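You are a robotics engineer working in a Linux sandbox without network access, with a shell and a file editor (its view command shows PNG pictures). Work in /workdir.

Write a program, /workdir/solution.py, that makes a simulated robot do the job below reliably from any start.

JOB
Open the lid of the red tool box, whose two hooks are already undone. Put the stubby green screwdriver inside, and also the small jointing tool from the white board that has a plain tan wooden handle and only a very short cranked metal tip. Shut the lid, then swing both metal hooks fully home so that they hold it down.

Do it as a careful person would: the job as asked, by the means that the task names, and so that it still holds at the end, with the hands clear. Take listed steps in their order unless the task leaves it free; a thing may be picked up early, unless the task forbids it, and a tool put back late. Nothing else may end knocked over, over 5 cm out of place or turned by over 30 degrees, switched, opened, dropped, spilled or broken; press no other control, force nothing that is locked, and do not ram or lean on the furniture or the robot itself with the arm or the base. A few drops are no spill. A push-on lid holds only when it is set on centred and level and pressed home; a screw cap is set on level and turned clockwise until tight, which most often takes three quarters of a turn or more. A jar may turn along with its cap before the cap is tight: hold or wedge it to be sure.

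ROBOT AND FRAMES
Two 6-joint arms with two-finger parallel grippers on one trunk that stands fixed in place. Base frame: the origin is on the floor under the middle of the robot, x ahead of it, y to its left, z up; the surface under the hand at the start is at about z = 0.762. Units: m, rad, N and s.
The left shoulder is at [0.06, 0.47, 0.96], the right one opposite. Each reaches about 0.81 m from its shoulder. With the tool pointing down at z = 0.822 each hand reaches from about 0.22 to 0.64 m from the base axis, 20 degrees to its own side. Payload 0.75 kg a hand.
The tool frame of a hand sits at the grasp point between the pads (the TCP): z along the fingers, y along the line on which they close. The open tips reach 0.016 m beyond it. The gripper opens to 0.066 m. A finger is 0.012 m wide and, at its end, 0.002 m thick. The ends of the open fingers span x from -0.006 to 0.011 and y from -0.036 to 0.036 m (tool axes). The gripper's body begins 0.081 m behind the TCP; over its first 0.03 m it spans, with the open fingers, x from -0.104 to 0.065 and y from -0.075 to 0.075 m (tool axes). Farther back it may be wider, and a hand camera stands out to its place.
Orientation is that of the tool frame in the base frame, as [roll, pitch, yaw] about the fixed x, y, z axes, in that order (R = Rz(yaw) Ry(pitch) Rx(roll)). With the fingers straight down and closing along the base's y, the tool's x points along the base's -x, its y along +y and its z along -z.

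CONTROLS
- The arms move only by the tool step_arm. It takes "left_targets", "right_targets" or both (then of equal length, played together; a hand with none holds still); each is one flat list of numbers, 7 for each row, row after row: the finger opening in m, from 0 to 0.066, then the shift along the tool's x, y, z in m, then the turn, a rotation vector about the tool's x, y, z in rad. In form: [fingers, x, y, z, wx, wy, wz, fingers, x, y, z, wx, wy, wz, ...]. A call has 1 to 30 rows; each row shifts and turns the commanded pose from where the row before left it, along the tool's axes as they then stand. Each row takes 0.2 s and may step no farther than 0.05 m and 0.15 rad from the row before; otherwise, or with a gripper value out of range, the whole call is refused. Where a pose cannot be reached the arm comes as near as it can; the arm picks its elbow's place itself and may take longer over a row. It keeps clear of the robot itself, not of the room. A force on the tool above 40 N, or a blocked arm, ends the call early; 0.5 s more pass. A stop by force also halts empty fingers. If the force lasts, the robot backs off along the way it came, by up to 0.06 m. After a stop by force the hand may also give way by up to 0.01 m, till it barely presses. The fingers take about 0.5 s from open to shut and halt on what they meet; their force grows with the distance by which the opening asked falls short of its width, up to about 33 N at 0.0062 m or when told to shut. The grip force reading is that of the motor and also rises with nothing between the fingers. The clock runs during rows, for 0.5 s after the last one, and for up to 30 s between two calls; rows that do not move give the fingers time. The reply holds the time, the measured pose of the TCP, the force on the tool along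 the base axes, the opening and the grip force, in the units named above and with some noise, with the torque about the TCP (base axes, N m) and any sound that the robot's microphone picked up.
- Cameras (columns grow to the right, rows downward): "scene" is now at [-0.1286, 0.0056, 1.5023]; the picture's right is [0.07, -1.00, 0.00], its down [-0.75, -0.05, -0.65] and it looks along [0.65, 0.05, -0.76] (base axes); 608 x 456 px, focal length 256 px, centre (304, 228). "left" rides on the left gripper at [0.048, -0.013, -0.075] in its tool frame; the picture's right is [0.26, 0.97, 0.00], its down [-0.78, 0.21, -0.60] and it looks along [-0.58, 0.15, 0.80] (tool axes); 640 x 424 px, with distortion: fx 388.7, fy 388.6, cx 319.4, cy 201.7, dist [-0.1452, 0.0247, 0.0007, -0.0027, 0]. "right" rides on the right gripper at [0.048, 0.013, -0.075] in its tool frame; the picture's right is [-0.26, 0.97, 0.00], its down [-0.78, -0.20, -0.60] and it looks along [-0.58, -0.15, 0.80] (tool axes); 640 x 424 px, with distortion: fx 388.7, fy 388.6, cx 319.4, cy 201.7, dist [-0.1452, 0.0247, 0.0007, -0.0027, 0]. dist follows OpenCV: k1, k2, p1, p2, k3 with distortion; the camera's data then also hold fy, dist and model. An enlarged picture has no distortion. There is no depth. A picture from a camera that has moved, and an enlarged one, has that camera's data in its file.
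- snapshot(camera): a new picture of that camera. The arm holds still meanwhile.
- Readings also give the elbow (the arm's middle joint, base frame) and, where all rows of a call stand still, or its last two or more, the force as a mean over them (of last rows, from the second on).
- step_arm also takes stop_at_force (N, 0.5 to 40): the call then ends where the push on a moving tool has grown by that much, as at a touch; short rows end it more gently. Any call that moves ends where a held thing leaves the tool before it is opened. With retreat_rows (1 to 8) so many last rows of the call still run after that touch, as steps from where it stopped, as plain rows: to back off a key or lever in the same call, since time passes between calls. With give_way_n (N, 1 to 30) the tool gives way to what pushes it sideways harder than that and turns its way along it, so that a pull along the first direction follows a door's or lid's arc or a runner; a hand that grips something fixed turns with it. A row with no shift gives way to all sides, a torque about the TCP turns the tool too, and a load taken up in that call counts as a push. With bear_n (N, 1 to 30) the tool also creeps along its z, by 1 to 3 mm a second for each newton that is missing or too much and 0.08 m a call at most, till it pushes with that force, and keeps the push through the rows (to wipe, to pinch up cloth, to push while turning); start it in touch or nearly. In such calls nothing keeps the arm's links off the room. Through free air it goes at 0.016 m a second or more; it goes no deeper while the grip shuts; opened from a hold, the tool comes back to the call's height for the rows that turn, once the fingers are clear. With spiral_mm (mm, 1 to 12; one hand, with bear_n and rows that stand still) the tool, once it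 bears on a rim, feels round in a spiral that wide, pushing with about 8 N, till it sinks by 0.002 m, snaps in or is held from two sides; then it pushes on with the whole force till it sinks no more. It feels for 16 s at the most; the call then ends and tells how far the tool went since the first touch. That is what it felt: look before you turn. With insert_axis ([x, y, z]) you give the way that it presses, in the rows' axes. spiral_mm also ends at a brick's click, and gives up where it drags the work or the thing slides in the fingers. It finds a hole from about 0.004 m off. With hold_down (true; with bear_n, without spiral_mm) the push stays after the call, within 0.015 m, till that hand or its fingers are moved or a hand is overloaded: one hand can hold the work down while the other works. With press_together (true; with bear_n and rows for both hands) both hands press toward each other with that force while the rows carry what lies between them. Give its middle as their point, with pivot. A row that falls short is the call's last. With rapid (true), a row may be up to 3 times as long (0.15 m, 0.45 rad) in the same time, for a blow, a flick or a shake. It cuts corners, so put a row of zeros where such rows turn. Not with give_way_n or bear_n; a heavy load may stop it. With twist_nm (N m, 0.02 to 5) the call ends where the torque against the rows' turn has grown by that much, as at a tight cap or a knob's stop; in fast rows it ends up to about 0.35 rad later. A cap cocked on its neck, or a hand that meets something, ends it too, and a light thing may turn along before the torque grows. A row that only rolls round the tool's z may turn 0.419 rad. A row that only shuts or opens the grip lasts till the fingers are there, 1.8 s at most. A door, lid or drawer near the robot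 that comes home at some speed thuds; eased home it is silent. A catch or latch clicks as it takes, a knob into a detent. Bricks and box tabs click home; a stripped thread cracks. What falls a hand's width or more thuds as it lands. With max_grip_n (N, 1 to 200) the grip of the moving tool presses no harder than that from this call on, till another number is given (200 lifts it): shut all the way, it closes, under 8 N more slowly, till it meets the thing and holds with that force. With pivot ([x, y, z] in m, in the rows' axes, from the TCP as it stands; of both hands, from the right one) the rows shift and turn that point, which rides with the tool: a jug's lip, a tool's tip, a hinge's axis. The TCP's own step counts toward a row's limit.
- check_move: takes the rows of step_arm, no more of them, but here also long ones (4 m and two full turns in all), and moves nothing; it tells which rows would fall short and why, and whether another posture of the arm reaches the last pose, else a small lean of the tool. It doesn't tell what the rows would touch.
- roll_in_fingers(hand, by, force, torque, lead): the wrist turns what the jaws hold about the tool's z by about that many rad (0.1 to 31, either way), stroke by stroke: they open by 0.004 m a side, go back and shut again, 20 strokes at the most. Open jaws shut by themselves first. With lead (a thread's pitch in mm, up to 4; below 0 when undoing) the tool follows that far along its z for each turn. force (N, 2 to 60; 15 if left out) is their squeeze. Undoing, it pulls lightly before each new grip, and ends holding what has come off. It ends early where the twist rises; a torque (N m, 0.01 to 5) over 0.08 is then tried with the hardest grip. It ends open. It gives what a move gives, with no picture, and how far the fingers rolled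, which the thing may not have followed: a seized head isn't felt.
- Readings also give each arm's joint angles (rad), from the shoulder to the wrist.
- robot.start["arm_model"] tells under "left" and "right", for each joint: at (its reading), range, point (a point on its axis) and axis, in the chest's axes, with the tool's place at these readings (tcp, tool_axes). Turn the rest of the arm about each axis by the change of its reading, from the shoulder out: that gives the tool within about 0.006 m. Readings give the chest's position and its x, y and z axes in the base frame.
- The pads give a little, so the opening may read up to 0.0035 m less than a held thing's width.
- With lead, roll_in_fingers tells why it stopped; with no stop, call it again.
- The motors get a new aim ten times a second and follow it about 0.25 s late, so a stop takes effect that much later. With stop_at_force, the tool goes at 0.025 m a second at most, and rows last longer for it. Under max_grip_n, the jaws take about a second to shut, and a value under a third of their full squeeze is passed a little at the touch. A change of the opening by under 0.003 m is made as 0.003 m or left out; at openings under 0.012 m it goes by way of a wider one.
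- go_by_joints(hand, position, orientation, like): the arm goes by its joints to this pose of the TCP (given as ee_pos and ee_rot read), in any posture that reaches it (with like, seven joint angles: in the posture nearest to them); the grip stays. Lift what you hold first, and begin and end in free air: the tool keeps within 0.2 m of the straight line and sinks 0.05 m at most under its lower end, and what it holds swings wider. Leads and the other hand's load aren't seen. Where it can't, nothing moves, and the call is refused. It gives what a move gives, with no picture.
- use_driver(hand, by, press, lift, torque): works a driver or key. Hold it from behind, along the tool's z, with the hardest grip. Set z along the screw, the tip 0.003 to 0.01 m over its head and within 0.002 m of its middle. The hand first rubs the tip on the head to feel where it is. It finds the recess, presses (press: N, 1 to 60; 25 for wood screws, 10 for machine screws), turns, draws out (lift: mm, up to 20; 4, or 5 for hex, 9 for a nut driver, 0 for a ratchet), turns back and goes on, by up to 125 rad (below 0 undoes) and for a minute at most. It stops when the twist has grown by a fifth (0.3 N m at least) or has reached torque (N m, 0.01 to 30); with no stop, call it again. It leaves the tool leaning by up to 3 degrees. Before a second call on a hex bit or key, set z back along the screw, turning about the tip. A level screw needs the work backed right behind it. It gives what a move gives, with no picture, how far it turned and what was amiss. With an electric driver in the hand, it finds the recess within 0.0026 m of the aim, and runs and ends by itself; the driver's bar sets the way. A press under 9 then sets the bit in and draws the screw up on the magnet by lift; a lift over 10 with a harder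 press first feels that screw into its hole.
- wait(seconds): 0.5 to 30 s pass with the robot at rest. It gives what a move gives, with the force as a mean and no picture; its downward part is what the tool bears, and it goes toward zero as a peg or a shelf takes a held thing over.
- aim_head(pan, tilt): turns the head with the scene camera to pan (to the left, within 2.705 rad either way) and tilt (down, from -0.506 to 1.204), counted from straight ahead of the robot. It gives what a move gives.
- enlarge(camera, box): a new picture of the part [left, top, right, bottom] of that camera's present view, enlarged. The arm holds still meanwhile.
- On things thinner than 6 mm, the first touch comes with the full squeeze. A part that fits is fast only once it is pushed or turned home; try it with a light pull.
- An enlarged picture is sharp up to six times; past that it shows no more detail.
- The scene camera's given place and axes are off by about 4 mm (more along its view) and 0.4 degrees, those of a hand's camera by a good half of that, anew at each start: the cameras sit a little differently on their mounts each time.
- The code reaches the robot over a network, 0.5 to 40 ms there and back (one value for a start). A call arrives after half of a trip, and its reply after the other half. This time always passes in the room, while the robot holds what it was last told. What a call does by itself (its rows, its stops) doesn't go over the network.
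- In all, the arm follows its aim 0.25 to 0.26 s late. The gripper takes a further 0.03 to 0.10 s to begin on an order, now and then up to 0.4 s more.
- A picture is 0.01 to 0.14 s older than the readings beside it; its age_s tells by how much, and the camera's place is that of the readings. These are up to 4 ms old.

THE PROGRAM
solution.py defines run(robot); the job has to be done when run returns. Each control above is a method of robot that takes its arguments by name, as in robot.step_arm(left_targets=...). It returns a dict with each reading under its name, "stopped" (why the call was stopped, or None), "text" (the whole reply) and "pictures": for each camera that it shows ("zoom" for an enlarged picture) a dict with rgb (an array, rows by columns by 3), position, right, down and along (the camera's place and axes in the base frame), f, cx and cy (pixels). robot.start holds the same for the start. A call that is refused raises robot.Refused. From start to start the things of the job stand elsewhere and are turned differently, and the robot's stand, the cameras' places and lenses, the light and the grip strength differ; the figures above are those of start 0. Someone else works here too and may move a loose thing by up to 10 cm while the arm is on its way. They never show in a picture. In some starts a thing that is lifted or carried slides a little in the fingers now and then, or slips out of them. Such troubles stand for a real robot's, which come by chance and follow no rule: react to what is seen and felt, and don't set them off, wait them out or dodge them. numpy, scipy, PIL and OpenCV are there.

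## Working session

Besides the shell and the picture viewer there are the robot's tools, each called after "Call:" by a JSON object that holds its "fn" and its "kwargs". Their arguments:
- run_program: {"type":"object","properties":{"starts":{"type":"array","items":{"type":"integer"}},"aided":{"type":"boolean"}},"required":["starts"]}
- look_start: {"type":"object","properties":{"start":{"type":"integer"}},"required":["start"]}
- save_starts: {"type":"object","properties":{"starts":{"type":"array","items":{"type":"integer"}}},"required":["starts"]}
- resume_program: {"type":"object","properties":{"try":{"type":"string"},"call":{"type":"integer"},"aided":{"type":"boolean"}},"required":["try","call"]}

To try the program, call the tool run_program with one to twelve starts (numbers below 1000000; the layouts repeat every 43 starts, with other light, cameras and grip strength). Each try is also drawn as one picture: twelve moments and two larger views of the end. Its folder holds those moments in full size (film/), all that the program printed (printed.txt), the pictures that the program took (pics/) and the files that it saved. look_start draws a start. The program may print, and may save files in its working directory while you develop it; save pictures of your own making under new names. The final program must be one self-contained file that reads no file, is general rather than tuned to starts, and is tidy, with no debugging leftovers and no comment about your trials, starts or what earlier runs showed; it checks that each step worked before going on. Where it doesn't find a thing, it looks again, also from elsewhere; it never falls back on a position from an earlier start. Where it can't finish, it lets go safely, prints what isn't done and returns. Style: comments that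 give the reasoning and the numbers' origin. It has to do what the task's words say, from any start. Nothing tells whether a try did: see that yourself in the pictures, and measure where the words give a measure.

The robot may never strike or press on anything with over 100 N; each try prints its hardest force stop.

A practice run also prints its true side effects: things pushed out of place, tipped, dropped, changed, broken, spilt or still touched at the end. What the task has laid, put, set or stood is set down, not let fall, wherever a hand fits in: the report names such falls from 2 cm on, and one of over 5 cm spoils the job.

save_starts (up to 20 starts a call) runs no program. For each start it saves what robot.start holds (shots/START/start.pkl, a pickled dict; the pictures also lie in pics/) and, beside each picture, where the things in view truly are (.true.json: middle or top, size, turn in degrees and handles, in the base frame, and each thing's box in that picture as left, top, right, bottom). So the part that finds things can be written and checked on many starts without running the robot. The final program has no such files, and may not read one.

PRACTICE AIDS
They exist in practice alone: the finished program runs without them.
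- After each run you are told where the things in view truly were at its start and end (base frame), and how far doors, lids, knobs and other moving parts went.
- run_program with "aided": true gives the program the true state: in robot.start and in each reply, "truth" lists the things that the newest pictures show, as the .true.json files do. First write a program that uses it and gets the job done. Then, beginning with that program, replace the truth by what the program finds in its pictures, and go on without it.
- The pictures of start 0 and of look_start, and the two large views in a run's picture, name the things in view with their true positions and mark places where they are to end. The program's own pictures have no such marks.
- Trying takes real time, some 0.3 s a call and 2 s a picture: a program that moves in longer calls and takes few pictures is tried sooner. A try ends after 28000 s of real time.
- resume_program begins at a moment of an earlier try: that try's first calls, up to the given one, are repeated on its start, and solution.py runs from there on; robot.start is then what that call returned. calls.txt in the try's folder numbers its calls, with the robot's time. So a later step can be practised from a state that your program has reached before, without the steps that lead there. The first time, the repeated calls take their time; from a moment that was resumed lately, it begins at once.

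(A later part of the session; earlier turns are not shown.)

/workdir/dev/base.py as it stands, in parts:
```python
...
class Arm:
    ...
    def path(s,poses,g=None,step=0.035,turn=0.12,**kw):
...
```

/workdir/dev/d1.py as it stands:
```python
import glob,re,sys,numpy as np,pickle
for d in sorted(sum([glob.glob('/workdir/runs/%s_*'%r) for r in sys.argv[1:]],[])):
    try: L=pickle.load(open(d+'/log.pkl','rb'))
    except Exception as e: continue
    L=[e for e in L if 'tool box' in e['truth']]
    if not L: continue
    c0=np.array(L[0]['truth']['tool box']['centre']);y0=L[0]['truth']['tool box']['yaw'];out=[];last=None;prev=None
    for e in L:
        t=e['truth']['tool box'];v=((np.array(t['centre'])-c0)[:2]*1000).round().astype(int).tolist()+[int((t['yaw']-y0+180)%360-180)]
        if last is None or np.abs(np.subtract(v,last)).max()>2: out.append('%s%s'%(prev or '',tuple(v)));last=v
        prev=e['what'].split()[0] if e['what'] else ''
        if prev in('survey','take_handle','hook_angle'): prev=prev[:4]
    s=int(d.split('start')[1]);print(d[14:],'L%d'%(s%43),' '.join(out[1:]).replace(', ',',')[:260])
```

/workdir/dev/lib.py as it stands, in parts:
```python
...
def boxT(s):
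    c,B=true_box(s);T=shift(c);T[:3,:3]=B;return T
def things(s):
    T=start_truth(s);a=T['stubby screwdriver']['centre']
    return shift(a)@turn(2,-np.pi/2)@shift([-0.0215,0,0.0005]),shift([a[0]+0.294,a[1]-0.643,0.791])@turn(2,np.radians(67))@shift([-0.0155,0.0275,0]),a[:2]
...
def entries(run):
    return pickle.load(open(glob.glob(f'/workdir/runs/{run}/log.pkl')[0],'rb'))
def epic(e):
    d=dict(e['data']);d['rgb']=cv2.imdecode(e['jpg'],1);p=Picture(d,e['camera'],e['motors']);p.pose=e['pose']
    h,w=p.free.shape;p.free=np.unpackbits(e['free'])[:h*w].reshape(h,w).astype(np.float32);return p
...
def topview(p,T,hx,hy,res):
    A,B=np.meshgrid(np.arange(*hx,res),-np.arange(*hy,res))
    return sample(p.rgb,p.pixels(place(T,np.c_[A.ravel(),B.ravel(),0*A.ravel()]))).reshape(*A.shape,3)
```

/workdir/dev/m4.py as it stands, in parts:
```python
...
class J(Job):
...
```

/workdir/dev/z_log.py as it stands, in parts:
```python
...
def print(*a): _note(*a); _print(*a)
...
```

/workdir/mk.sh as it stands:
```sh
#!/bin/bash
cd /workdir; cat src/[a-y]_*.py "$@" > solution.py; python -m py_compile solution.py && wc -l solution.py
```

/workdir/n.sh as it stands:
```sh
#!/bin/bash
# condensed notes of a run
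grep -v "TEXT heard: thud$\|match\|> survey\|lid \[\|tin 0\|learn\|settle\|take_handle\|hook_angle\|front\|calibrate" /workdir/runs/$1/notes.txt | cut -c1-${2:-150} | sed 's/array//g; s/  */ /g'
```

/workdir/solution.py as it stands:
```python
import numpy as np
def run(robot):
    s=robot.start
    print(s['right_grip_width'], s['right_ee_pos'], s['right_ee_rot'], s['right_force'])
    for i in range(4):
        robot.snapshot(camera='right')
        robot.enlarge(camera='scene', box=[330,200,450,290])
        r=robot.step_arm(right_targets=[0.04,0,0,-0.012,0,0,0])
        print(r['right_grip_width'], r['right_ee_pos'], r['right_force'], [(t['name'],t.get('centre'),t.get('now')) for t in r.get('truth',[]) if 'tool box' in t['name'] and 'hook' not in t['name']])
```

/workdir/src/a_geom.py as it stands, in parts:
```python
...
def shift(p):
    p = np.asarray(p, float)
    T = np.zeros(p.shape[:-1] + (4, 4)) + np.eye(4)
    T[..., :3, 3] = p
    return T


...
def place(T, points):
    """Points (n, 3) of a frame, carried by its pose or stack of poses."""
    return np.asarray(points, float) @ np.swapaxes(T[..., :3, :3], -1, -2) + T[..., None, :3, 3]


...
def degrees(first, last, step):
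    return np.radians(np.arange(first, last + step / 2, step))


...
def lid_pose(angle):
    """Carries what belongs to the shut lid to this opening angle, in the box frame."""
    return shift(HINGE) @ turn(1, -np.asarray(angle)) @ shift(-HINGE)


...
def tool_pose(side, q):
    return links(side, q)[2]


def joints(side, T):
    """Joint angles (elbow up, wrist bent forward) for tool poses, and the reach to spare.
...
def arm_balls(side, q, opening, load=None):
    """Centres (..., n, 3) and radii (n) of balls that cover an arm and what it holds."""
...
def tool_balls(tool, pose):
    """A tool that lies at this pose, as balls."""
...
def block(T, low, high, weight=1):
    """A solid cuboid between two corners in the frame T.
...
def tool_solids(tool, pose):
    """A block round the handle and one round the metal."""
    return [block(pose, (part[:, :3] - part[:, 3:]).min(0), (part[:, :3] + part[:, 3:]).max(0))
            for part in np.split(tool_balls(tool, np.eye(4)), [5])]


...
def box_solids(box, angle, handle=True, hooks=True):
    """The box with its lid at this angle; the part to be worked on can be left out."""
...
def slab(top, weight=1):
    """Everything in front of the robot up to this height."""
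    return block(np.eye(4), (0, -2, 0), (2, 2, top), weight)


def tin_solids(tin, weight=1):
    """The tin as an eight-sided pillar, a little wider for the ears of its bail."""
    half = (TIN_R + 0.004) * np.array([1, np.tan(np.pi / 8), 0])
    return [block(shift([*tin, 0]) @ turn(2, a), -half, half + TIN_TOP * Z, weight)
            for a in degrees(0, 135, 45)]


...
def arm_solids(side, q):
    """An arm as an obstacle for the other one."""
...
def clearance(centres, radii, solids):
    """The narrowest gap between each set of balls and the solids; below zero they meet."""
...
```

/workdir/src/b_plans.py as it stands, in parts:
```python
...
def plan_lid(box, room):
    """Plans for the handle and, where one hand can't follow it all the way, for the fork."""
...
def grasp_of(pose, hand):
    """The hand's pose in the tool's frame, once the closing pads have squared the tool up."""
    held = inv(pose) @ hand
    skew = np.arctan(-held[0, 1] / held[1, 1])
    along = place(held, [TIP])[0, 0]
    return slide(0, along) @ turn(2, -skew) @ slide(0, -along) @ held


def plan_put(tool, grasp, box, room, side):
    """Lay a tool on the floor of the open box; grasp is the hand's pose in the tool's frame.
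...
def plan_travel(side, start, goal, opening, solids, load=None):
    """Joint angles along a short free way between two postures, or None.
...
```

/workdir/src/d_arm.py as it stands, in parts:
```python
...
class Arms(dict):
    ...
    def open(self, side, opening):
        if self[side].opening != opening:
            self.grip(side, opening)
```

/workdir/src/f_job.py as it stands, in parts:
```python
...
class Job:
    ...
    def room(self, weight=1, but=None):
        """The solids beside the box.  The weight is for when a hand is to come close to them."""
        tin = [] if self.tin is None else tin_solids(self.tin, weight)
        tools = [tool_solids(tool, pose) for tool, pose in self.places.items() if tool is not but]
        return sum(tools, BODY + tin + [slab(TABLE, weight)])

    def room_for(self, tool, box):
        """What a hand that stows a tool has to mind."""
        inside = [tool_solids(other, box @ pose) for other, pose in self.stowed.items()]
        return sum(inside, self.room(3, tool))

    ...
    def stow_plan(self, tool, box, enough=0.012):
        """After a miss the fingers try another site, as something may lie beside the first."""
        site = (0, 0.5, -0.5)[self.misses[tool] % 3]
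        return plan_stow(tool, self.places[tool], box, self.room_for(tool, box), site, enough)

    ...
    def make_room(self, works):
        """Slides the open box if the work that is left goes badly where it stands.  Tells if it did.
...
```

Call:
{"fn": "resume_program", "kwargs": {"try": "030_start187", "call": 40, "aided": true}}

```text
start 187: the program ran to its end; ended at 114 s after 12 calls; force stops 0; side effects: tool box was pushed out of place; tool box lid is still touched; picture: runs/031_start187/film.png
truly, at the start (base frame, m): tool box lid middle [0.405, -0.068, 0.915], turned to -0.0 degrees (shut 0.0, open 105.0); stubby screwdriver middle [0.38, 0.31, 0.939], turned -90.0 degrees; tool box middle [0.404, -0.068, 0.822], turned 103.0 degrees; short jointer middle [0.674, -0.333, 0.792], turned 67.0 degrees; lid middle [0.38, 0.31, 0.921], turned -90.0 degrees; emulsion tin middle [0.38, 0.31, 0.84], turned -90.0 degrees
truly, at the end (base frame, m): tool box lid middle [0.231, -0.127, 0.978], turned to 93.1 degrees (shut 0.0, open 105.0); stubby screwdriver middle [0.38, 0.31, 0.939], turned -90.0 degrees; tool box middle [0.366, -0.118, 0.822], turned 94.0 degrees; short jointer middle [0.674, -0.333, 0.792], turned 67.0 degrees; right tool box hook middle [0.46, 0.032, 0.869], turned to 50.6 degrees (shut 0.0, open 80.0); left tool box hook middle [0.48, -0.253, 0.869], turned to 50.4 degrees (shut 0.0, open 80.0); lid middle [0.38, 0.31, 0.921], turned -90.0 degrees; tan rag middle [0.563, -0.114, 0.765], its own corners [[0.588, -0.022, 0.768], [0.509, -0.145, 0.763], [0.59, -0.202, 0.767], [0.51, -0.082, 0.763]], 62% lying open; emulsion tin middle [0.38, 0.31, 0.84], turned -90.0 degrees; safety drawer middle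 [0.435, -0.032, 0.634], slid to 0.0 (shut 0.0, open 0.33)
truly, parts that move: tool box lid turns from 0 (shut) to 105 (open) degrees: -0 at the start, -0 to 104.9 on the way, 93.1 at the end; safety drawer slides from 0 (shut) to 330 (open) mm: 0 at the start, 0 to 0 on the way, 0 at the end; left tool box hook turns from 0 (shut) to 80 (open) degrees: 50.4 at the start, 50.4 to 50.4 on the way, 50.4 at the end; right tool box hook turns from 0 (shut) to 80 (open) degrees: 50.6 at the start, 50.6 to 50.6 on the way, 50.6 at the end
0.0396 [0.2352, -0.1464, 0.9571] [-2.199, 0.218, -1.073] [-0.2, 1.0, 1.9]
0.0396 [0.2287, -0.1504, 0.9557] [5.7, 16.8, -10.1] [('tool box lid', [0.245, -0.109, 0.968], 104.9), ('tool box', [0.396, -0.08, 0.822], None)]
0.0396 [0.2207, -0.1577, 0.9592] [5.4, 17.9, -12.4] [('tool box lid', [0.239, -0.116, 0.971], 101.7), ('tool box', [0.386, -0.093, 0.822], None)]
0.0392 [0.2121, -0.1639, 0.9625] [6.0, 18.3, -15.1] [('tool box lid', [0.233, -0.122, 0.974], 98.1), ('tool box', [0.375, -0.106, 0.822], None)]
0.04 [0.2052, -0.1696, 0.9724] [2.7, 10.3, -5.8] [('tool box lid', [0.231, -0.127, 0.978], 93.1), ('tool box', [0.366, -0.118, 0.822], None)]
```

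```bash
cd /workdir; ./mk.sh dev/z_log.py; ls runs/031_start187/pics | tail -20; python - <<'E'
from PIL import Image
import glob
f=sorted(glob.glob('runs/031_start187/pics/*_right.png')); z=sorted(glob.glob('runs/031_start187/pics/*_zoom.png'))
f=f[-4:]; z=z[-4:]
im=Image.new('RGB',(1280,880))
im.paste(Image.open(f[0]),(0,0)); im.paste(Image.open(f[2]),(640,0))
im.paste(Image.open(z[0]).resize((608,456)),(0,424)); im.paste(Image.open(z[2]).resize((608,456)),(640,424))
im.save('view/a.png')
E
```

```text
2066 solution.py
057_right.json
057_right.png
058_zoom.json
058_zoom.png
060_right.json
060_right.png
061_zoom.json
061_zoom.png
063_right.json
063_right.png
064_zoom.json
064_zoom.png
066_right.json
066_right.png
067_zoom.json
067_zoom.png
```

View /workdir/view/a.png

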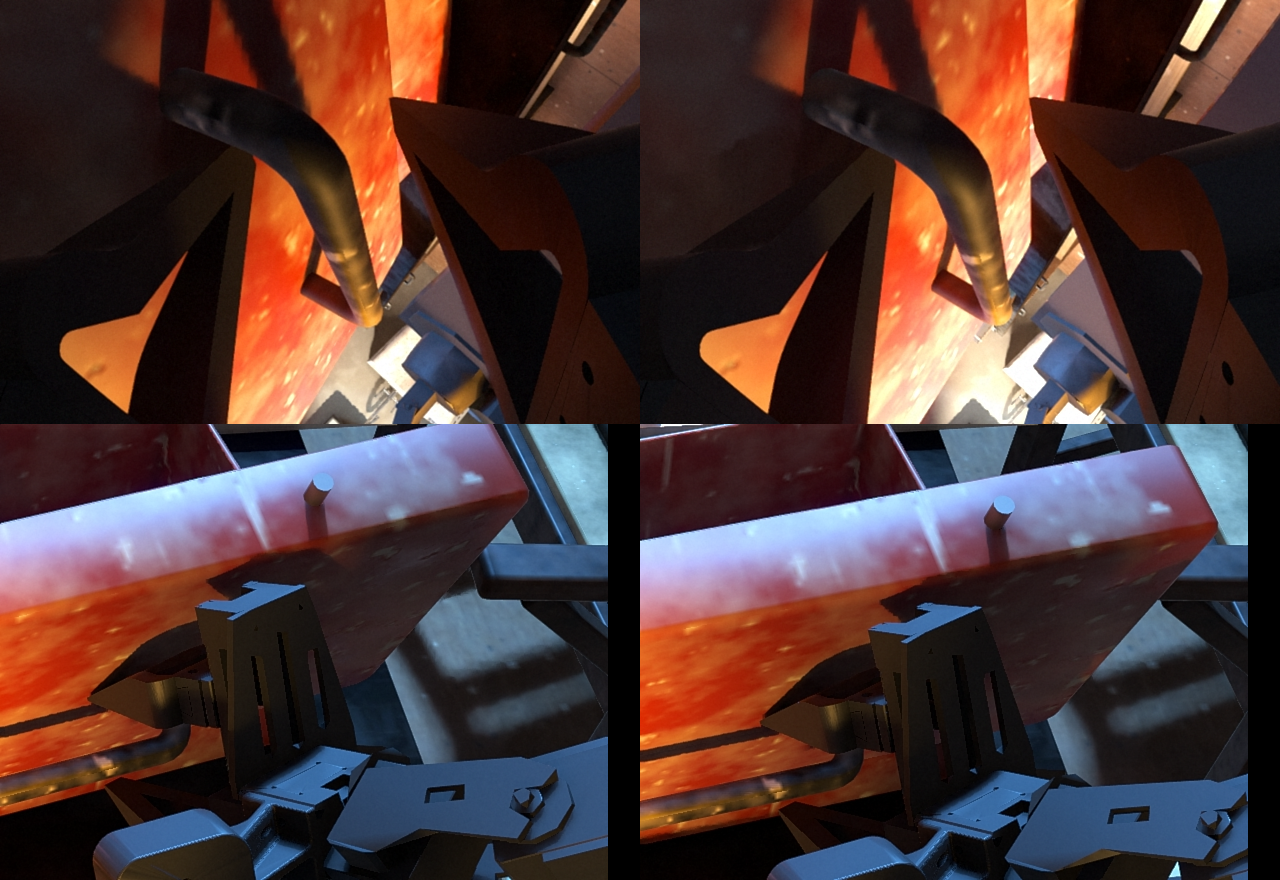

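```bash
cd /workdir; ./n.sh 030_start209 150 | sed -n 20,75p; cat runs/030_start209/printed.txt | head; for r in 028 029; do python dev/d1.py $r; done
```

```text
[77] inside 0.83 [0.349 0.066 0.782 3.432 0. ]
[80] room 4 9 False
[80] > stow jointer
[80] > pick jointer
[82] spot 0.57 [ 0.639 -0.292 0.793 1.106 0. ] [-4.1 3.2 -0.6]
[84] spot 0.5 [ 0.64 -0.291 0.793 1.102 0. ] [ 1.8 -0.7 0.1]
[86] spot 0.44 [ 0.64 -0.29 0.793 1.11 0. ] [ 0.3 -0. 0. ]
[91] lower [-0.4 0.4 1.9]
[92] grip jointer 0.0238
[93] truth short jointer [0.674, -0.283, 0.792] -> [0.675, -0.283, 0.861] 67.0
[93] > put
[94] truth short jointer [0.675, -0.283, 0.861] -> [0.616, -0.365, 0.23] -23.0
[94] STOPPED stopped in row 6 (right hand): the held thing left the tool; the commanded pose is now the measured one
[94] Trying again, as stopped in row 6 (right hand): the held thing left the tool; the commanded pose is now the measured one.
[95] truth short jointer [0.616, -0.365, 0.23] -> [0.792, -0.578, 0.037] 157.0
[98] > find jointer
[156] confirm 0.38 [ 0.414 -0.139 0.778 4.534 0. ] 0.7787 38.0
[158] confirm 0.3 [ 0.567 -0.203 0.775 4.7 0. ] 0.7518 70.0
[160] confirm 0.27 [ 0.564 -0.205 0.775 4.725 0. ] 0.7536 71.0
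[162] confirm 0.21 [ 0.574 -0.585 0.775 4.342 0. ] 0.71 30.0
[162] Trying again, as the jointer is not to be seen.
[165] > find jointer
[168] confirm 0.35 [ 0.386 -0.151 0.793 4.287 0. ] 0.8047 42.0
[225] confirm 0.24 [ 0.571 -0.554 0.775 4.738 0. ] 0.7101 27.0
[227] confirm 0.3 [ 0.511 -0.219 0.775 4.671 0. ] 0.7859 66.0
[229] confirm 0.42 [ 0.248 -0.115 0.813 4.754 0. ] 0.8168 48.0
[232] confirm 0.28 [ 0.457 -0.064 0.775 4.441 1. ] 0.7631 48.0
[232] Trying again, as the jointer is not to be seen.
[235] > find jointer
[238] confirm 0.32 [ 0.41 -0.153 0.778 4.339 1. ] 0.7755 37.0
[295] confirm 0.2 [ 0.614 -0.583 0.775 4.564 0. ] 0.782 36.0
[297] confirm 0.34 [ 0.563 -0.201 0.775 4.746 0. ] 0.7454 54.0
[299] confirm 0.31 [ 0.445 -0.066 0.793 4.438 0. ] 0.7879 52.0
[303] confirm 0.35 [0.459 0.187 0.827 5.71 1. ] 0.831 24.0
[303] Trying again, as the jointer is not to be seen.
[306] > find jointer
[363] confirm 0.35 [ 0.414 -0.138 0.778 4.527 0. ] 0.782 38.0
[365] confirm 0.28 [ 0.55 -0.202 0.775 4.79 0. ] 0.7598 73.0
[367] confirm 0.24 [ 0.524 -0.549 0.775 4.903 0. ] 0.7713 50.0
[369] confirm 0.3 [ 0.562 -0.207 0.775 4.816 0. ] 0.7535 71.0
[369] Trying again, as the jointer is not to be seen.
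[370] Not done: put the jointer in the box, shut the lid, swing the hooks home
[370] cpu 193
Trying again, as stopped in row 6 (right hand): the held thing left the tool; the commanded pose is now the measured one.
Trying again, as the jointer is not to be seen.
Trying again, as the jointer is not to be seen.
Trying again, as the jointer is not to be seen.
Trying again, as the jointer is not to be seen.
Not done: put the jointer in the box, shut the lid, swing the hooks home
028_start173 L1 take(-19,-6,1) take(-41,-23,-14) take(-41,-19,-13) shut_hook(-40,-16,-12)
028_start174 L2 take(11,-5,2) put(11,-12,2) take(14,-14,3) shut_hook(15,-19,4) shut_hook(15,-16,3)
028_start175 L3 take(3,2,-1) take(9,7,-1) shut_hook(10,0,0) shut_hook(9,6,-1)
028_start181 L9 take(7,3,0) take(13,7,-1) shut_hook(14,10,-1)
028_start183 L11 take(5,-1,1) shut_hook(9,-3,1) shut_hook(8,1,0)
028_start184 L12 take(4,0,1) shut_hook(4,-4,1) shut_hook(6,1,0)
028_start188 L16 shut_hook(3,-2,0) shut_hook(1,1,-1)
028_start193 L21 take(-6,3,0) slide_box(-28,7,18) take(-29,4,18) shut_hook(-26,0,17)
029_start173 L1 take(-9,-1,1) take(-11,2,1)
029_start174 L2 take(4,-3,1) shut_hook(6,-8,2) shut_hook(5,-3,0)
029_start189 L17 take(11,5,0) shut_hook(14,0,1) shut_hook(15,3,1)
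029_start190 L18 take(3,0,1) shut_hook(5,-6,1) shut_hook(4,-3,1)
029_start191 L19 take(6,0,-1) take(11,1,-1) shut_hook(13,-4,-1) shut_hook(15,0,-1)
029_start194 L22 take(0,-3,0) shut_hook(-1,-8,0) shut_hook(1,-4,0)
029_start196 L24 take(2,-3,0) shut_hook(4,-8,1) shut_hook(2,-4,0)
029_start199 L27 take(3,2,0) take(6,3,1) shut_hook(6,-5,2) shut_hook(4,1,1)
```

View /workdir/runs/030_start209/film.png

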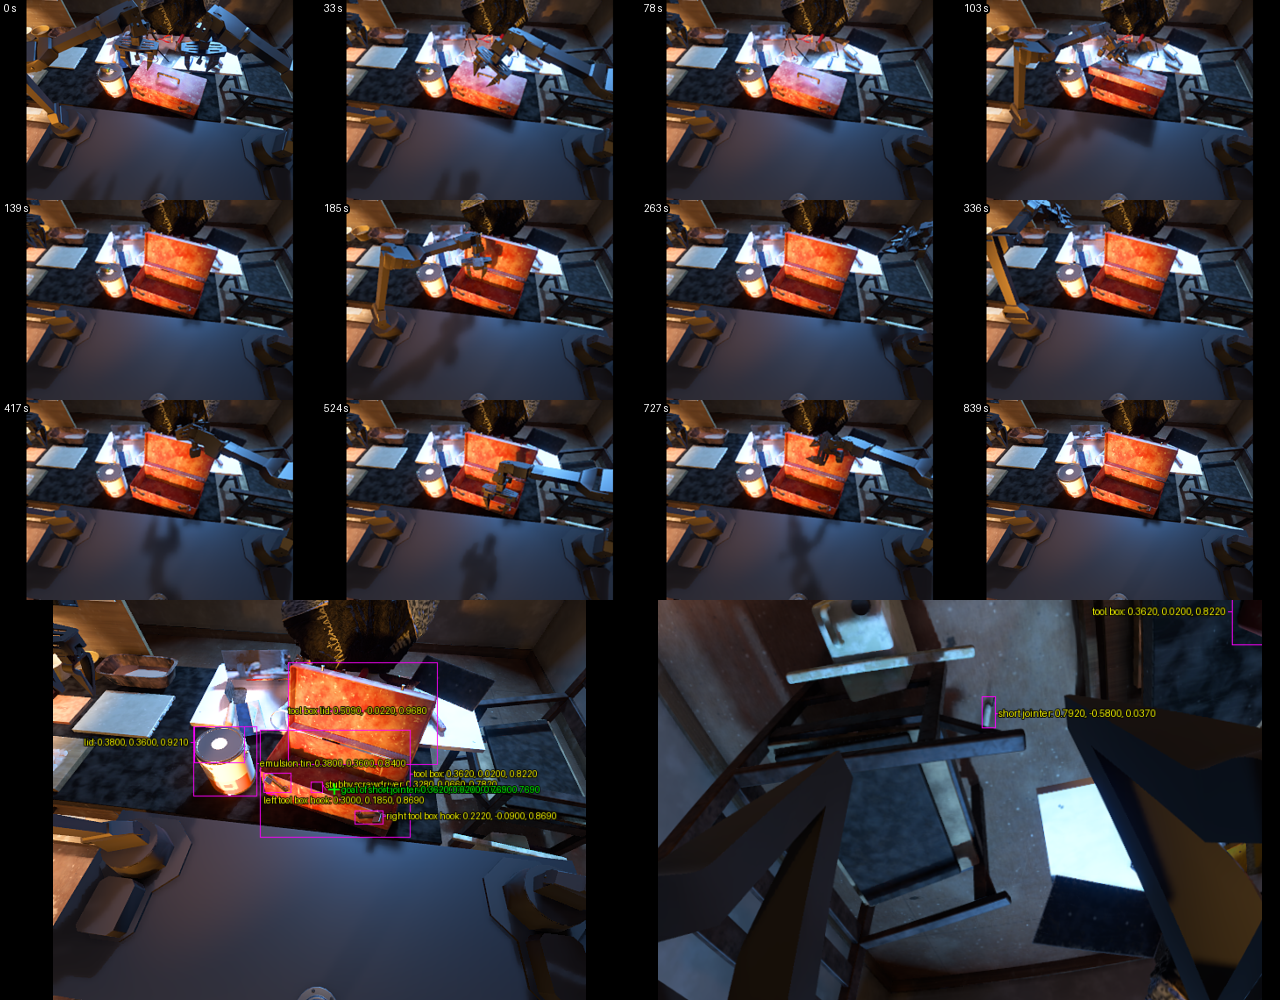

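```bash
cd /workdir/dev; cat > e1.py <<'E'
from lib import *
E=entries('030_start209')
for e in E:
    if 79<=e['call']<=98: print(e['call'],e['camera'],e['what'],e['hands'][RIGHT][0][:3,3])
e=E[0]; p=epic(e)
s=pickle.load(open('/workdir/shots/0/start.pkl','rb'))
import json
d=json.load(open('/workdir/runs/030_start209/pics/000_scene.json')); print(d)
im=topview(p,shift([0,0,TABLE]),(0.15,0.95),(-0.6,0.7),0.0012).astype(np.uint8)
im=np.ascontiguousarray(np.rot90(im))
im=(255*(im/255.)**0.6).astype(np.uint8)
def px(x,y): return int((0.6-y)/0.0012), int((0.95-x)/0.0012)
for x in np.arange(0.2,0.95,0.1):
    for y in np.arange(-0.6,0.61,0.1): cv2.circle(im,px(x,y),2,(0,255,0),-1)
cv2.circle(im,px(0.4,0),6,(255,255,0),1)
cv2.imwrite('../view/a.png',im[...,::-1])
E
OMP_NUM_THREADS=1 python e1.py
```

```text
79 0 survey [ 0.276 -0.548  1.161]
80 0 survey [ 0.276 -0.548  1.161]
82 1 pick jointer [ 0.688 -0.297  0.96 ]
84 1 pick jointer [ 0.619 -0.335  0.877]
86 1 pick jointer [ 0.638 -0.294  0.844]
97 0 survey [ 0.281 -0.551  1.158]
98 0 survey [ 0.281 -0.551  1.158]
{'position': [-0.1377, 0.0086, 1.4912], 'right': [0.1232, -0.9924, 0.0], 'down': [-0.8396, -0.1043, -0.5331], 'along': [0.5291, 0.0657, -0.846], 'f': 307.7, 'cx': 304.0, 'cy': 228.0, 'age_s': 0.044}
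```

View /workdir/view/a.png

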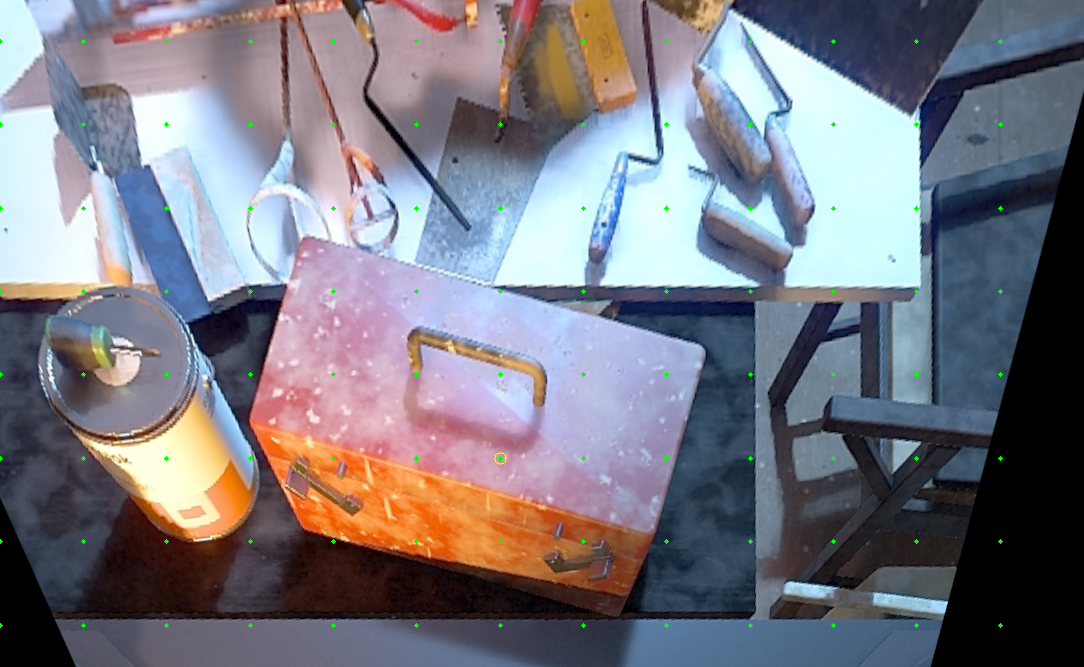

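```bash
cd /workdir; grep -H -B3 -A2 "left the tool\|slipped" runs/0[12]*/notes.txt runs/030*/notes.txt | grep "truth\|STOPPED\|grip " | cut -c1-190 | head -40; cat dev/m4.py
```

```text
runs/012_start56/notes.txt-[98] grip screwdriver 0.0339
runs/012_start56/notes.txt-[99]   truth stubby screwdriver [0.379, 0.31, 0.94] -> [0.401, 0.326, 0.939] -96.0
runs/012_start56/notes.txt:[99] STOPPED stopped in row 5 (left hand): the held thing left the tool; the commanded pose is now the measured one
runs/012_start56/notes.txt-[115]   truth stubby screwdriver [0.402, 0.326, 0.94] -> [0.398, 0.326, 1.01] -97.0
runs/012_start56/notes.txt-[116]   truth stubby screwdriver [0.398, 0.326, 1.01] -> [0.426, 0.215, 0.779] 5.0
runs/012_start56/notes.txt:[116] STOPPED stopped in row 8 (left hand): the held thing left the tool; the commanded pose is now the measured one
runs/016_start89/notes.txt-[66] grip screwdriver 0.0344
runs/016_start89/notes.txt-[67]   truth stubby screwdriver [0.379, 0.26, 0.94] -> [0.4, 0.268, 0.939] -81.0
runs/016_start89/notes.txt:[67] STOPPED stopped in row 5 (left hand): the held thing left the tool; the commanded pose is now the measured one
runs/022_start154/notes.txt-[107] grip jointer 0.0238
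runs/022_start154/notes.txt-[108]   truth short jointer [0.676, -0.433, 0.792] -> [0.676, -0.453, 0.792] 64.0
runs/022_start154/notes.txt:[108] STOPPED stopped in row 5 (right hand): the held thing left the tool; the commanded pose is now the measured one
runs/026_start150/notes.txt-[103]   truth short jointer [0.674, -0.533, 0.792] -> [0.678, -0.538, 0.793] 57.0
runs/026_start150/notes.txt-[103] grip jointer 0.0231
runs/026_start150/notes.txt-[104]   truth short jointer [0.678, -0.538, 0.793] -> [0.674, -0.554, 0.792] 61.0
runs/026_start150/notes.txt:[104] STOPPED stopped in row 5 (right hand): the held thing left the tool; the commanded pose is now the measured one
runs/028_start193/notes.txt-[74] grip screwdriver 0.0291
runs/028_start193/notes.txt-[75]   truth stubby screwdriver [0.378, 0.112, 0.94] -> [0.374, 0.088, 0.94] -97.0
runs/028_start193/notes.txt:[75] STOPPED stopped in row 5 (right hand): the held thing left the tool; the commanded pose is now the measured one
runs/030_start209/notes.txt-[93]   truth short jointer [0.674, -0.283, 0.792] -> [0.675, -0.283, 0.861] 67.0
runs/030_start209/notes.txt-[94]   truth short jointer [0.675, -0.283, 0.861] -> [0.616, -0.365, 0.23] -23.0
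runs/030_start209/notes.txt:[94] STOPPED stopped in row 6 (right hand): the held thing left the tool; the commanded pose is now the measured one
runs/030_start209/notes.txt-[95]   truth short jointer [0.616, -0.365, 0.23] -> [0.792, -0.578, 0.037] 157.0
from lib import *
import lib
class J(Job):
    def __init__(j,s):
        j.estimate=Estimate();j.home=boxT(s);j.estimate.set_box(j.home,0.001);sd,jt,j.tin=things(s);j.tin=np.array(j.tin)
        j.places={SCREWDRIVER:sd,JOINTER:jt};j.stowed={};j.lid=LID_OPEN;j.misses=dict.fromkeys(TOOLS,0);j.setbacks=0;j.slides=0;j.n={}
    def ease(j,box,w):
        t=time.time();r=Job.ease(j,box,w);k=getattr(w,'name',w);a=j.n.setdefault(k,[0,0]);a[0]+=1;a[1]+=round(time.time()-t,1);return r
    def slide_box(j,goal):
        print('   goal',((goal-j.home)[:2,3]*1000).round(),np.degrees(yaw_of(inv(j.home)@goal)).round(),[round(Job.ease(j,goal,w)*1000) for w in (SLIDE,LID,*j.places,*ENDS)]);j.slides+=1
        j.estimate.set_box(goal,0.001)
if __name__=='__main__':
  for s in (eval(sys.argv[2]) if sys.argv[2:] else [0,4,6,10,21,23,25,20,39,2])[int(sys.argv[1])::2]:
    j=J(s);t=time.time();print(s,[round(Job.ease(j,j.box,w)*1000) for w in (LID,*TOOLS,*ENDS)])
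    works=(*TOOLS,LID,*ENDS)
    for k in range(3):
        while j.make_room(works[k:]): print('   before',getattr(works[k],'name',works[k]))
        j.places.pop(works[k],0)
    print('  ','%.0fs'%(time.time()-t),{k:v[0] for k,v in j.n.items()},flush=True)
```

```bash
cd /workdir/dev; sed -i 's/j.lid=LID_OPEN;/j.estimate.set_lid(LID_OPEN);/' m4.py; cat > e2.py <<'E'
from m4 import *
out={}
for s in range(43)[int(sys.argv[1])::2]:
    j=J(s)
    works=(*TOOLS,LID,*ENDS)
    rec={}
    for k,tool in enumerate(TOOLS):
        while j.make_room(works[k:]): pass
        m,pick=j.stow_plan(tool,j.box)
        pose=j.places.pop(tool); grasp=grasp_of(pose,pick.path[2])
        put=plan_put(tool,grasp,j.box,j.room_for(tool,j.box),pick.side)
        rest=shift([0.28, 0.55 * pick.side, 1.16]) @ DOWN
        solids=j.room()+[slab(TABLE+0.07)]+box_solids(j.box,LID_OPEN)+arm_solids(-pick.side,joints(-pick.side,rest)[0])
        rec[tool.name]=(pick.side,joints(pick.side,pick.path[3])[0],joints(pick.side,put.path[-1])[0],solids,tool_balls(tool,inv(grasp)),j.box,j.tin)
    out[s]=rec
pickle.dump(out,open(f'carry{sys.argv[1]}.pkl','wb'))
E
export OMP_NUM_THREADS=1; (time python e2.py 0 > /tmp/e2_0.txt) 2>&1 | grep real & python e2.py 1 > /tmp/e2_1.txt; wait; cat /tmp/e2_0.txt /tmp/e2_1.txt
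```

```text
Still running in the background as job /tmp/bash_jobs.1000/1464c3a4dde1 (pid 9995).
```

```bash
cd /workdir/dev; cat /tmp/e2_0.txt /tmp/e2_1.txt; cat > e3.py <<'E'
from lib import *
D={**pickle.load(open('carry0.pkl','rb')),**pickle.load(open('carry1.pkl','rb'))}
for s in sorted(D):
    line='%2d %s'%(s,'AB'[int(D[s]['jointer'][5][0,0]>0)])
    for n in ('screwdriver','jointer'):
        side,a,b,solids,load,box,tin=D[s][n]
        way=plan_travel(side,a,b,0,solids,load)
        if way is None: line+=' | none'; continue
        T=tool_pose(side,way); c=place(T,load[2:3,:3])[:,0]
        seg=np.r_[0,np.linalg.norm(np.diff(c,axis=0),axis=1)]+1e-9
        inside=np.maximum(c[:,1]-(tin[1]-0.665),np.minimum(c[:,0]-tin[0]-0.21,c[:,1]-(tin[1]-0.85)))
        line+=' | len %.2f top %.2f in %4.0f floor %.2f'%(seg.sum(),c[:,2].max(),inside.min()*1000,seg[inside<0.02].sum())
    print(line,flush=True)
E
OMP_NUM_THREADS=1 python e3.py; cat g3.py
```

```text
   goal [0. 0.] 6.0 [26, 18, 10, 17, 26, 18]
   goal [0. 0.] 12.0 [26, 17, 10, 18, 26, 9]
   goal [-40.   0.] -12.0 [26, 19, 11, 9, 10, 13]
   goal [0. 0.] 24.0 [23, 21, 11, 17, 26, 16]
   goal [-20.   0.] 18.0 [3, 9, 8, 17, 25, 4]
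   goal [-20.   0.] 6.0 [26, 20, 10, 18, 26, 9]
   goal [-20.  20.] 6.0 [26, 12, 10, 17, 25, 10]
 0 B | len 0.35 top 1.01 in  348 floor 0.00 | len 0.41 top 0.95 in   45 floor 0.00
 1 B | len 0.27 top 1.01 in  429 floor 0.00 | len 0.41 top 0.95 in   43 floor 0.00
 2 A | len 0.39 top 1.01 in  325 floor 0.00 | len 0.81 top 1.21 in   27 floor 0.00
 3 A | len 0.35 top 1.01 in  348 floor 0.00 | len 0.89 top 1.24 in   53 floor 0.00
 4 B | len 0.28 top 1.01 in  424 floor 0.00 | len 0.42 top 0.96 in   49 floor 0.00
 5 A | len 0.34 top 1.01 in  362 floor 0.00 | len 0.81 top 1.16 in   53 floor 0.00
 6 B | len 0.32 top 1.01 in  393 floor 0.00 | len 0.51 top 1.00 in   29 floor 0.00
 7 A | len 0.36 top 1.01 in  341 floor 0.00 | len 1.08 top 1.27 in   30 floor 0.00
 8 A | len 0.35 top 1.01 in  355 floor 0.00 | len 0.86 top 1.16 in   41 floor 0.00
 9 A | len 0.35 top 1.01 in  348 floor 0.00 | len 0.91 top 1.20 in   53 floor 0.00
10 B | len 0.28 top 1.03 in  449 floor 0.00 | len 0.47 top 0.95 in   46 floor 0.00
11 A | len 0.42 top 1.02 in  308 floor 0.00 | len 0.78 top 1.18 in   53 floor 0.00
12 A | len 0.37 top 1.01 in  340 floor 0.00 | len 0.77 top 1.15 in   53 floor 0.00
13 B | len 0.31 top 1.01 in  400 floor 0.00 | len 0.33 top 0.95 in   42 floor 0.00
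14 A | len 0.39 top 1.01 in  331 floor 0.00 | len 0.79 top 1.14 in   53 floor 0.00
15 B | len 0.33 top 1.01 in  369 floor 0.00 | len 0.28 top 0.96 in   35 floor 0.00
16 A | len 0.41 top 1.06 in  325 floor 0.00 | len 0.47 top 1.02 in   -7 floor 0.11
17 A | len 0.34 top 1.01 in  362 floor 0.00 | len 0.85 top 1.18 in   53 floor 0.00
18 A | len 0.29 top 1.01 in  417 floor 0.00 | len 0.75 top 1.16 in   53 floor 0.00
19 A | len 0.38 top 1.03 in  332 floor 0.00 | len 1.19 top 1.31 in   41 floor 0.00
20 B | len 0.26 top 1.01 in  447 floor 0.00 | len 0.39 top 0.97 in   42 floor 0.00
21 B | len 0.38 top 1.01 in  323 floor 0.00 | len 0.43 top 0.96 in   43 floor 0.00
22 A | len 0.34 top 1.01 in  361 floor 0.00 | len 0.81 top 1.16 in   53 floor 0.00
23 B | len 0.30 top 1.01 in  395 floor 0.00 | len 0.43 top 0.95 in   44 floor 0.00
24 A | len 0.27 top 1.01 in  435 floor 0.00 | len 0.59 top 1.05 in   27 floor 0.00
25 B | len 0.27 top 1.01 in  434 floor 0.00 | len 0.40 top 0.95 in   40 floor 0.00
26 A | len 0.31 top 1.01 in  399 floor 0.00 | len 0.74 top 1.16 in   53 floor 0.00
27 A | len 0.33 top 1.01 in  373 floor 0.00 | len 0.73 top 1.14 in   53 floor 0.00
28 A | len 0.31 top 1.01 in  393 floor 0.00 | len 0.76 top 1.15 in   53 floor 0.00
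29 B | len 0.33 top 1.01 in  376 floor 0.00 | len 0.33 top 0.95 in   41 floor 0.00
30 A | len 0.32 top 1.01 in  383 floor 0.00 | len 0.83 top 1.14 in   53 floor 0.00
31 A | len 0.42 top 1.01 in  296 floor 0.00 | len 0.76 top 1.18 in   53 floor 0.00
32 A | len 0.41 top 1.01 in  348 floor 0.00 | len 0.77 top 1.14 in   53 floor 0.00
33 A | len 0.41 top 1.01 in  351 floor 0.00 | len 0.74 top 1.14 in   53 floor 0.00
34 B | len 0.30 top 1.01 in  401 floor 0.00 | len 0.38 top 0.96 in   31 floor 0.00
35 B | len 0.33 top 1.01 in  373 floor 0.00 | len 0.27 top 0.96 in   34 floor 0.00
36 B | len 0.33 top 1.01 in  366 floor 0.00 | len 0.47 top 0.96 in   44 floor 0.00
37 A | len 0.39 top 1.03 in  318 floor 0.00 | len 0.81 top 1.17 in   53 floor 0.00
38 A | len 0.29 top 1.01 in  417 floor 0.00 | len 0.78 top 1.14 in   53 floor 0.00
39 B | len 0.36 top 1.01 in  343 floor 0.00 | len 0.32 top 0.97 in   44 floor 0.00
40 B | len 0.33 top 1.01 in  369 floor 0.00 | len 0.39 top 0.95 in   45 floor 0.00
41 A | len 0.43 top 1.02 in  302 floor 0.00 | len 0.75 top 1.17 in   53 floor 0.00
42 A | len 0.34 top 1.01 in  362 floor 0.00 | len 0.80 top 1.15 in   53 floor 0.00
from lib import *
import lib
old={};exec(''.join(open(f).read() for f in sorted(glob.glob('/tmp/src_bak_028/[a-y]_*.py'))),old)
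for s in range(int(sys.argv[1]),43,2):
    b=boxT(s);sd,jt,tin=things(s);room=BODY+tin_solids(tin)+tool_solids(SCREWDRIVER,sd)+[slab(TABLE)]
    m,h,f=plan_lid(b,room);m0,h0,f0=old['plan_lid'](b,room);x=''
    if f:
        r=inv(b@lid_pose(LID_OPEN))@f.path[-2];r0=inv(b@lid_pose(RELAY))@f.path[1]
        x='fork %d lean %d y %d lag %d %d'%(f.merit*1000,np.degrees(np.arcsin(r[1,2])),place(r,[TIP])[0,1]*1000,np.degrees(np.arctan2(r0[2,2],-r0[0,2])),np.degrees(np.arctan2(r[2,2],-r[0,2])))
    print(s,'AB'[int(b[0,0]>0)],round(m0*1000),round(m*1000),x,flush=True)
```

```bash
cd /workdir; cat > solution.py <<'E'
def run(robot):
    s=robot.start
    print(s['right_ee_pos'], s['right_ee_rot'], s['text'][:600])
E
```

```text
(no output)
```

Call:
{"fn": "resume_program", "kwargs": {"try": "030_start209", "call": 94, "aided": true}}

```text
start 209: the program ran to its end; ended at 232 s after 0 calls; force stops 0; side effects: short jointer on the floor; picture: runs/032_start209/film.png
truly, at the start (base frame, m): tool box lid middle [0.358, 0.018, 0.915], turned to -0.0 degrees (shut 0.0, open 105.0); stubby screwdriver middle [0.38, 0.36, 0.939], turned -90.0 degrees; tool box middle [0.358, 0.018, 0.822], turned -106.0 degrees; short jointer middle [0.674, -0.283, 0.792], turned 67.0 degrees; right tool box hook middle [0.219, -0.091, 0.869], turned to 50.3 degrees (shut 0.0, open 80.0); left tool box hook middle [0.296, 0.184, 0.869], turned to 50.3 degrees (shut 0.0, open 80.0); lid middle [0.38, 0.36, 0.921], turned -90.0 degrees; emulsion tin middle [0.38, 0.36, 0.84], turned -90.0 degrees; tan rag middle [0.563, -0.064, 0.765], its own corners [[0.588, 0.028, 0.769], [0.509, -0.094, 0.763], [0.59, -0.152, 0.767], [0.51, -0.032, 0.763]], 62% lying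 open
truly, at the end (base frame, m): tool box lid middle [0.509, -0.022, 0.968], turned to 105.0 degrees (shut 0.0, open 105.0); stubby screwdriver middle [0.328, 0.066, 0.782], turned -163.0 degrees; tool box middle [0.362, 0.02, 0.822], turned -106.0 degrees; short jointer middle [0.616, -0.365, 0.23], turned -23.0 degrees; right tool box hook middle [0.222, -0.09, 0.869], turned to 50.9 degrees (shut 0.0, open 80.0); left tool box hook middle [0.3, 0.185, 0.869], turned to 50.9 degrees (shut 0.0, open 80.0); flat jointer middle [0.772, -0.144, 0.793], turned 6.0 degrees; pointing jointer middle [0.781, -0.322, 0.792], turned 31.0 degrees; tongue trowel middle [0.847, -0.216, 0.799], turned 59.0 degrees; lid middle [0.38, 0.36, 0.921], turned -90.0 degrees; tan rag middle [0.563, -0.064, 0.765], its own corners [[0.588, 0.028, 0.769], [0.509, -0.094, 0.763], [0.59, -0.152, 0.767], [0.51, -0.032, 0.763]], 62% lying open; notched spreader middle [0.856, -0.086, 0.785], turned 107.0 degrees; bucket trowel middle [0.772, -0.004, 0.816], turned 161.0 degrees; finishing trowel middle [0.928, -0.409, 0.803], turned -121.0 degrees; emulsion tin middle [0.38, 0.36, 0.84], turned -90.0 degrees
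truly, parts that move: tool box lid turns from 0 (shut) to 105 (open) degrees: -0 at the start, -0 to 105 on the way, 105 at the end; right tool box hook turns from 0 (shut) to 80 (open) degrees: 50.3 at the start, 50.3 to 50.9 on the way, 50.9 at the end; left tool box hook turns from 0 (shut) to 80 (open) degrees: 50.3 at the start, 50.3 to 50.9 on the way, 50.9 at the end; fixings drawer slides from 0 (shut) to 330 (open) mm: 0 at the start, 0 to 0 on the way, 0 at the end
[0.6463, -0.2636, 1.0302] [-2.936, 0.805, -1.929] clock: 232.2
left_ee_pos: [0.2783, 0.5478, 1.161]
left_ee_rot: [3.13, 0.024, -3.135]
left_force: [-0.5, -2.1, -2.4]
left_torque: [0.14, -0.26, 0.07]
left_grip_width: 0.0661
left_grasp_force: 0.0
left_joint angles: [-0.34, -0.38, 0.0, 1.611, -0.003, 1.885, -0.335]
left_elbow: [0.007, 0.4509, 1.2609]
right_ee_pos: [0.6463, -0.2636, 1.0302]
right_ee_rot: [-2.936, 0.805, -1.929]
right_force: [-6.7, -0.7, -2.8]
right_torque: [-0.07, -0.3, -0.23]
right_grip_width: 0.0
right_grasp_force: 25.9
right_joint angles: [0.176, 0.548, 0.0, 1.086, 0.663, 0.956, -1.185]
right_elbow: [0.264, -0.4342, 1.1851]
ri
```

```bash
cd /workdir; ./mk.sh dev/z_log.py
```

```text
2066 solution.py
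```

```bash
cd /workdir/dev; cat > g4.py <<'E'
from lib import *
import lib
def posts(lid): return [block(lid,(-BAR_R,e*(BAR_HALF-BAR_R-0.003),LID_TOP),(BAR_R,e*(BAR_HALF+BAR_R),BAR_Z+BAR_R)) for e in ENDS]
def desc(b,h,last):
    if not h: return 'none'
    r=inv(b)@h.path[-2]; r0=inv(b)@h.path[1]
    q=joints(h.side,h.path)[0]
    n=len(h.path)-2; ang=np.linspace(0,last,n)
    op=[BAR_OPENING]+[2*BAR_R]*(n-2)+[BAR_OPENING]
    gl=[clearance(*arm_balls(h.side,q[1+i],op[i]),box_solids(b,ang[i],handle=False)) for i in range(n)]
    gp=[clearance(*arm_balls(h.side,q[1+i],op[i]),posts(b@lid_pose(ang[i]))) for i in range(n)]
    return '%s m%3.0f y%4.0f lean%4.0f pitch%4.0f%4.0f lid %3.0f %3.0f post %3.0f %3.0f %3.0f'%(NAME[h.side][0],h.merit*1000,r[1,3]*1000,np.degrees(np.arcsin(r[1,2])),np.degrees(np.arctan2(r0[0,2],-r0[2,2])),np.degrees(np.arctan2(r[0,2],-r[2,2])),min(gl[:-1])*1000,gl[-1]*1000,gp[0]*1000,min(gp[1:-1])*1000,gp[-1]*1000)
for s in (eval(sys.argv[2]) if sys.argv[2:] else range(43))[int(sys.argv[1])::2]:
    b=boxT(s);sd,jt,tin=things(s);room=BODY+tin_solids(tin)+tool_solids(SCREWDRIVER,sd)+[slab(TABLE)]
    m,h,f=plan_lid(b,room)
    print('%2d'%s,'AB'[int(b[0,0]>0)],'%3.0f'%(m*1000),'fork ' if f else 'alone',desc(b,h,RELAY if f else LID_OPEN),flush=True)
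E
export OMP_NUM_THREADS=1; python g4.py 0 > /tmp/a0 & python g4.py 1 > /tmp/a1; wait; sort -n /tmp/a0 /tmp/a1
```

```text
 0 B   8 alone l m  8 y  -1 lean -20 pitch  10  55 lid   9   2 post  28  20  29
 1 B  14 fork  l m 20 y  36 lean -40 pitch   0  27 lid  16  16 post  14   1  14
 2 A   6 fork  r m 11 y  36 lean -40 pitch -20 -13 lid  10   6 post  13  -0  10
 3 A  10 fork  l m 10 y -36 lean  50 pitch -10  -3 lid  10   5 post  13  -3   8
 4 B  15 fork  l m 15 y  36 lean -40 pitch  30  37 lid   8  13 post  12   0  14
 5 A   9 alone r m  9 y  36 lean -50 pitch   0 105 lid  13  13 post  14  -0  14
 6 B  18 alone r m 18 y -36 lean  40 pitch  10 115 lid  13  13 post  14   0  14
 7 A  10 fork  l m 10 y -36 lean  50 pitch -20  -3 lid   7   5 post  11  -4   8
 8 A  14 fork  l m 14 y -36 lean  50 pitch -10   7 lid  10   7 post  13  -2  11
 9 A  14 fork  l m 14 y -36 lean  50 pitch -10   7 lid  10   7 post  13  -2  11
10 B  10 alone l m 10 y  25 lean  10 pitch  10  95 lid  10  10 post  18  10  18
11 A  12 fork  r m 12 y  36 lean -40 pitch -20 -13 lid  10   6 post  13  -0  10
12 A  11 alone r m 11 y  36 lean -50 pitch   0 105 lid  13  13 post  14  -0  14
13 B   8 alone r m  8 y  26 lean  30 pitch -10  55 lid   8   2 post  16  14  14
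14 A  18 fork  l m 21 y   1 lean  40 pitch -10  17 lid  13  13 post  25  16  25
15 B   8 alone r m  8 y -37 lean  20 pitch   0  55 lid  11   2 post  14  -2   2
16 A  14 fork  r m 16 y  -1 lean -40 pitch -30  -3 lid   8   8 post  25  17  25
17 A  11 fork  l m 11 y -36 lean  40 pitch -20 -13 lid  10   6 post  13  -0  10
18 A   5 fork  l m 16 y -36 lean  50 pitch -10  17 lid  10  10 post  13  -1  13
19 A   8 fork  l m  8 y -36 lean  50 pitch -20  -3 lid   7   5 post  11  -4   8
20 B   9 alone r m  9 y -25 lean  10 pitch   0  65 lid  11   3 post  17   7  14
21 B  10 alone r m 10 y  25 lean -10 pitch   0  55 lid  12   3 post  21  12  18
22 A  11 alone r m 11 y  36 lean -50 pitch   0 105 lid  13  13 post  14  -0  14
23 B  17 fork  l m 17 y  36 lean -40 pitch  20  27 lid  10  16 post  13   0  14
24 A  15 fork  r m 15 y  -1 lean -40 pitch -30  -3 lid   8   8 post  25  17  25
25 B   9 alone r m  9 y  -0 lean -10 pitch  20  55 lid   7   3 post  38  33  36
26 A   8 fork  l m 12 y -36 lean  40 pitch -20 -13 lid  10   6 post  13  -0  10
27 A  10 fork  r m 18 y  -1 lean -40 pitch -20   7 lid  10  10 post  25  16  25
28 A  13 fork  l m 13 y -36 lean  40 pitch -20  -3 lid  10   8 post  13  -0  12
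29 B  13 fork  r m 22 y   1 lean  20 pitch   0  27 lid  14  14 post  34  27  34
30 A  19 fork  l m 21 y   1 lean  40 pitch -10  17 lid  13  13 post  25  16  25
31 A   8 fork  l m 18 y   2 lean  50 pitch -10  17 lid  10  10 post   7   4   7
32 A  11 fork  r m 21 y  -1 lean -40 pitch -10  17 lid  13  13 post  25  16  25
33 A   8 fork  r m 18 y  -1 lean -40 pitch -20   7 lid  10  10 post  25  16  25
34 B   9 alone r m  9 y -25 lean  10 pitch   0  55 lid  11   3 post  17   7  12
35 B   8 alone r m  8 y -37 lean  20 pitch   0  55 lid  11   2 post  14  -2   2
36 B  21 fork  l m 22 y  -0 lean -10 pitch   0  27 lid  14  14 post  38  33  38
37 A  15 fork  l m 18 y -36 lean  40 pitch -20   7 lid  10  10 post  13   0  13
38 A  15 fork  l m 19 y -36 lean  50 pitch   0  27 lid  13  13 post  14  -0  14
39 B  14 alone r m 14 y   0 lean   0 pitch -10  95 lid  10  10 post  35  30  35
40 B  19 fork  l m 20 y  36 lean -40 pitch   0  27 lid  12  12 post  14  -0  14
41 A  15 fork  r m 15 y  36 lean -40 pitch -20  -3 lid  10   8 post  13  -0  12
42 A  18 fork  l m 18 y -36 lean  50 pitch -10  17 lid  10  10 post  13  -1  13
```

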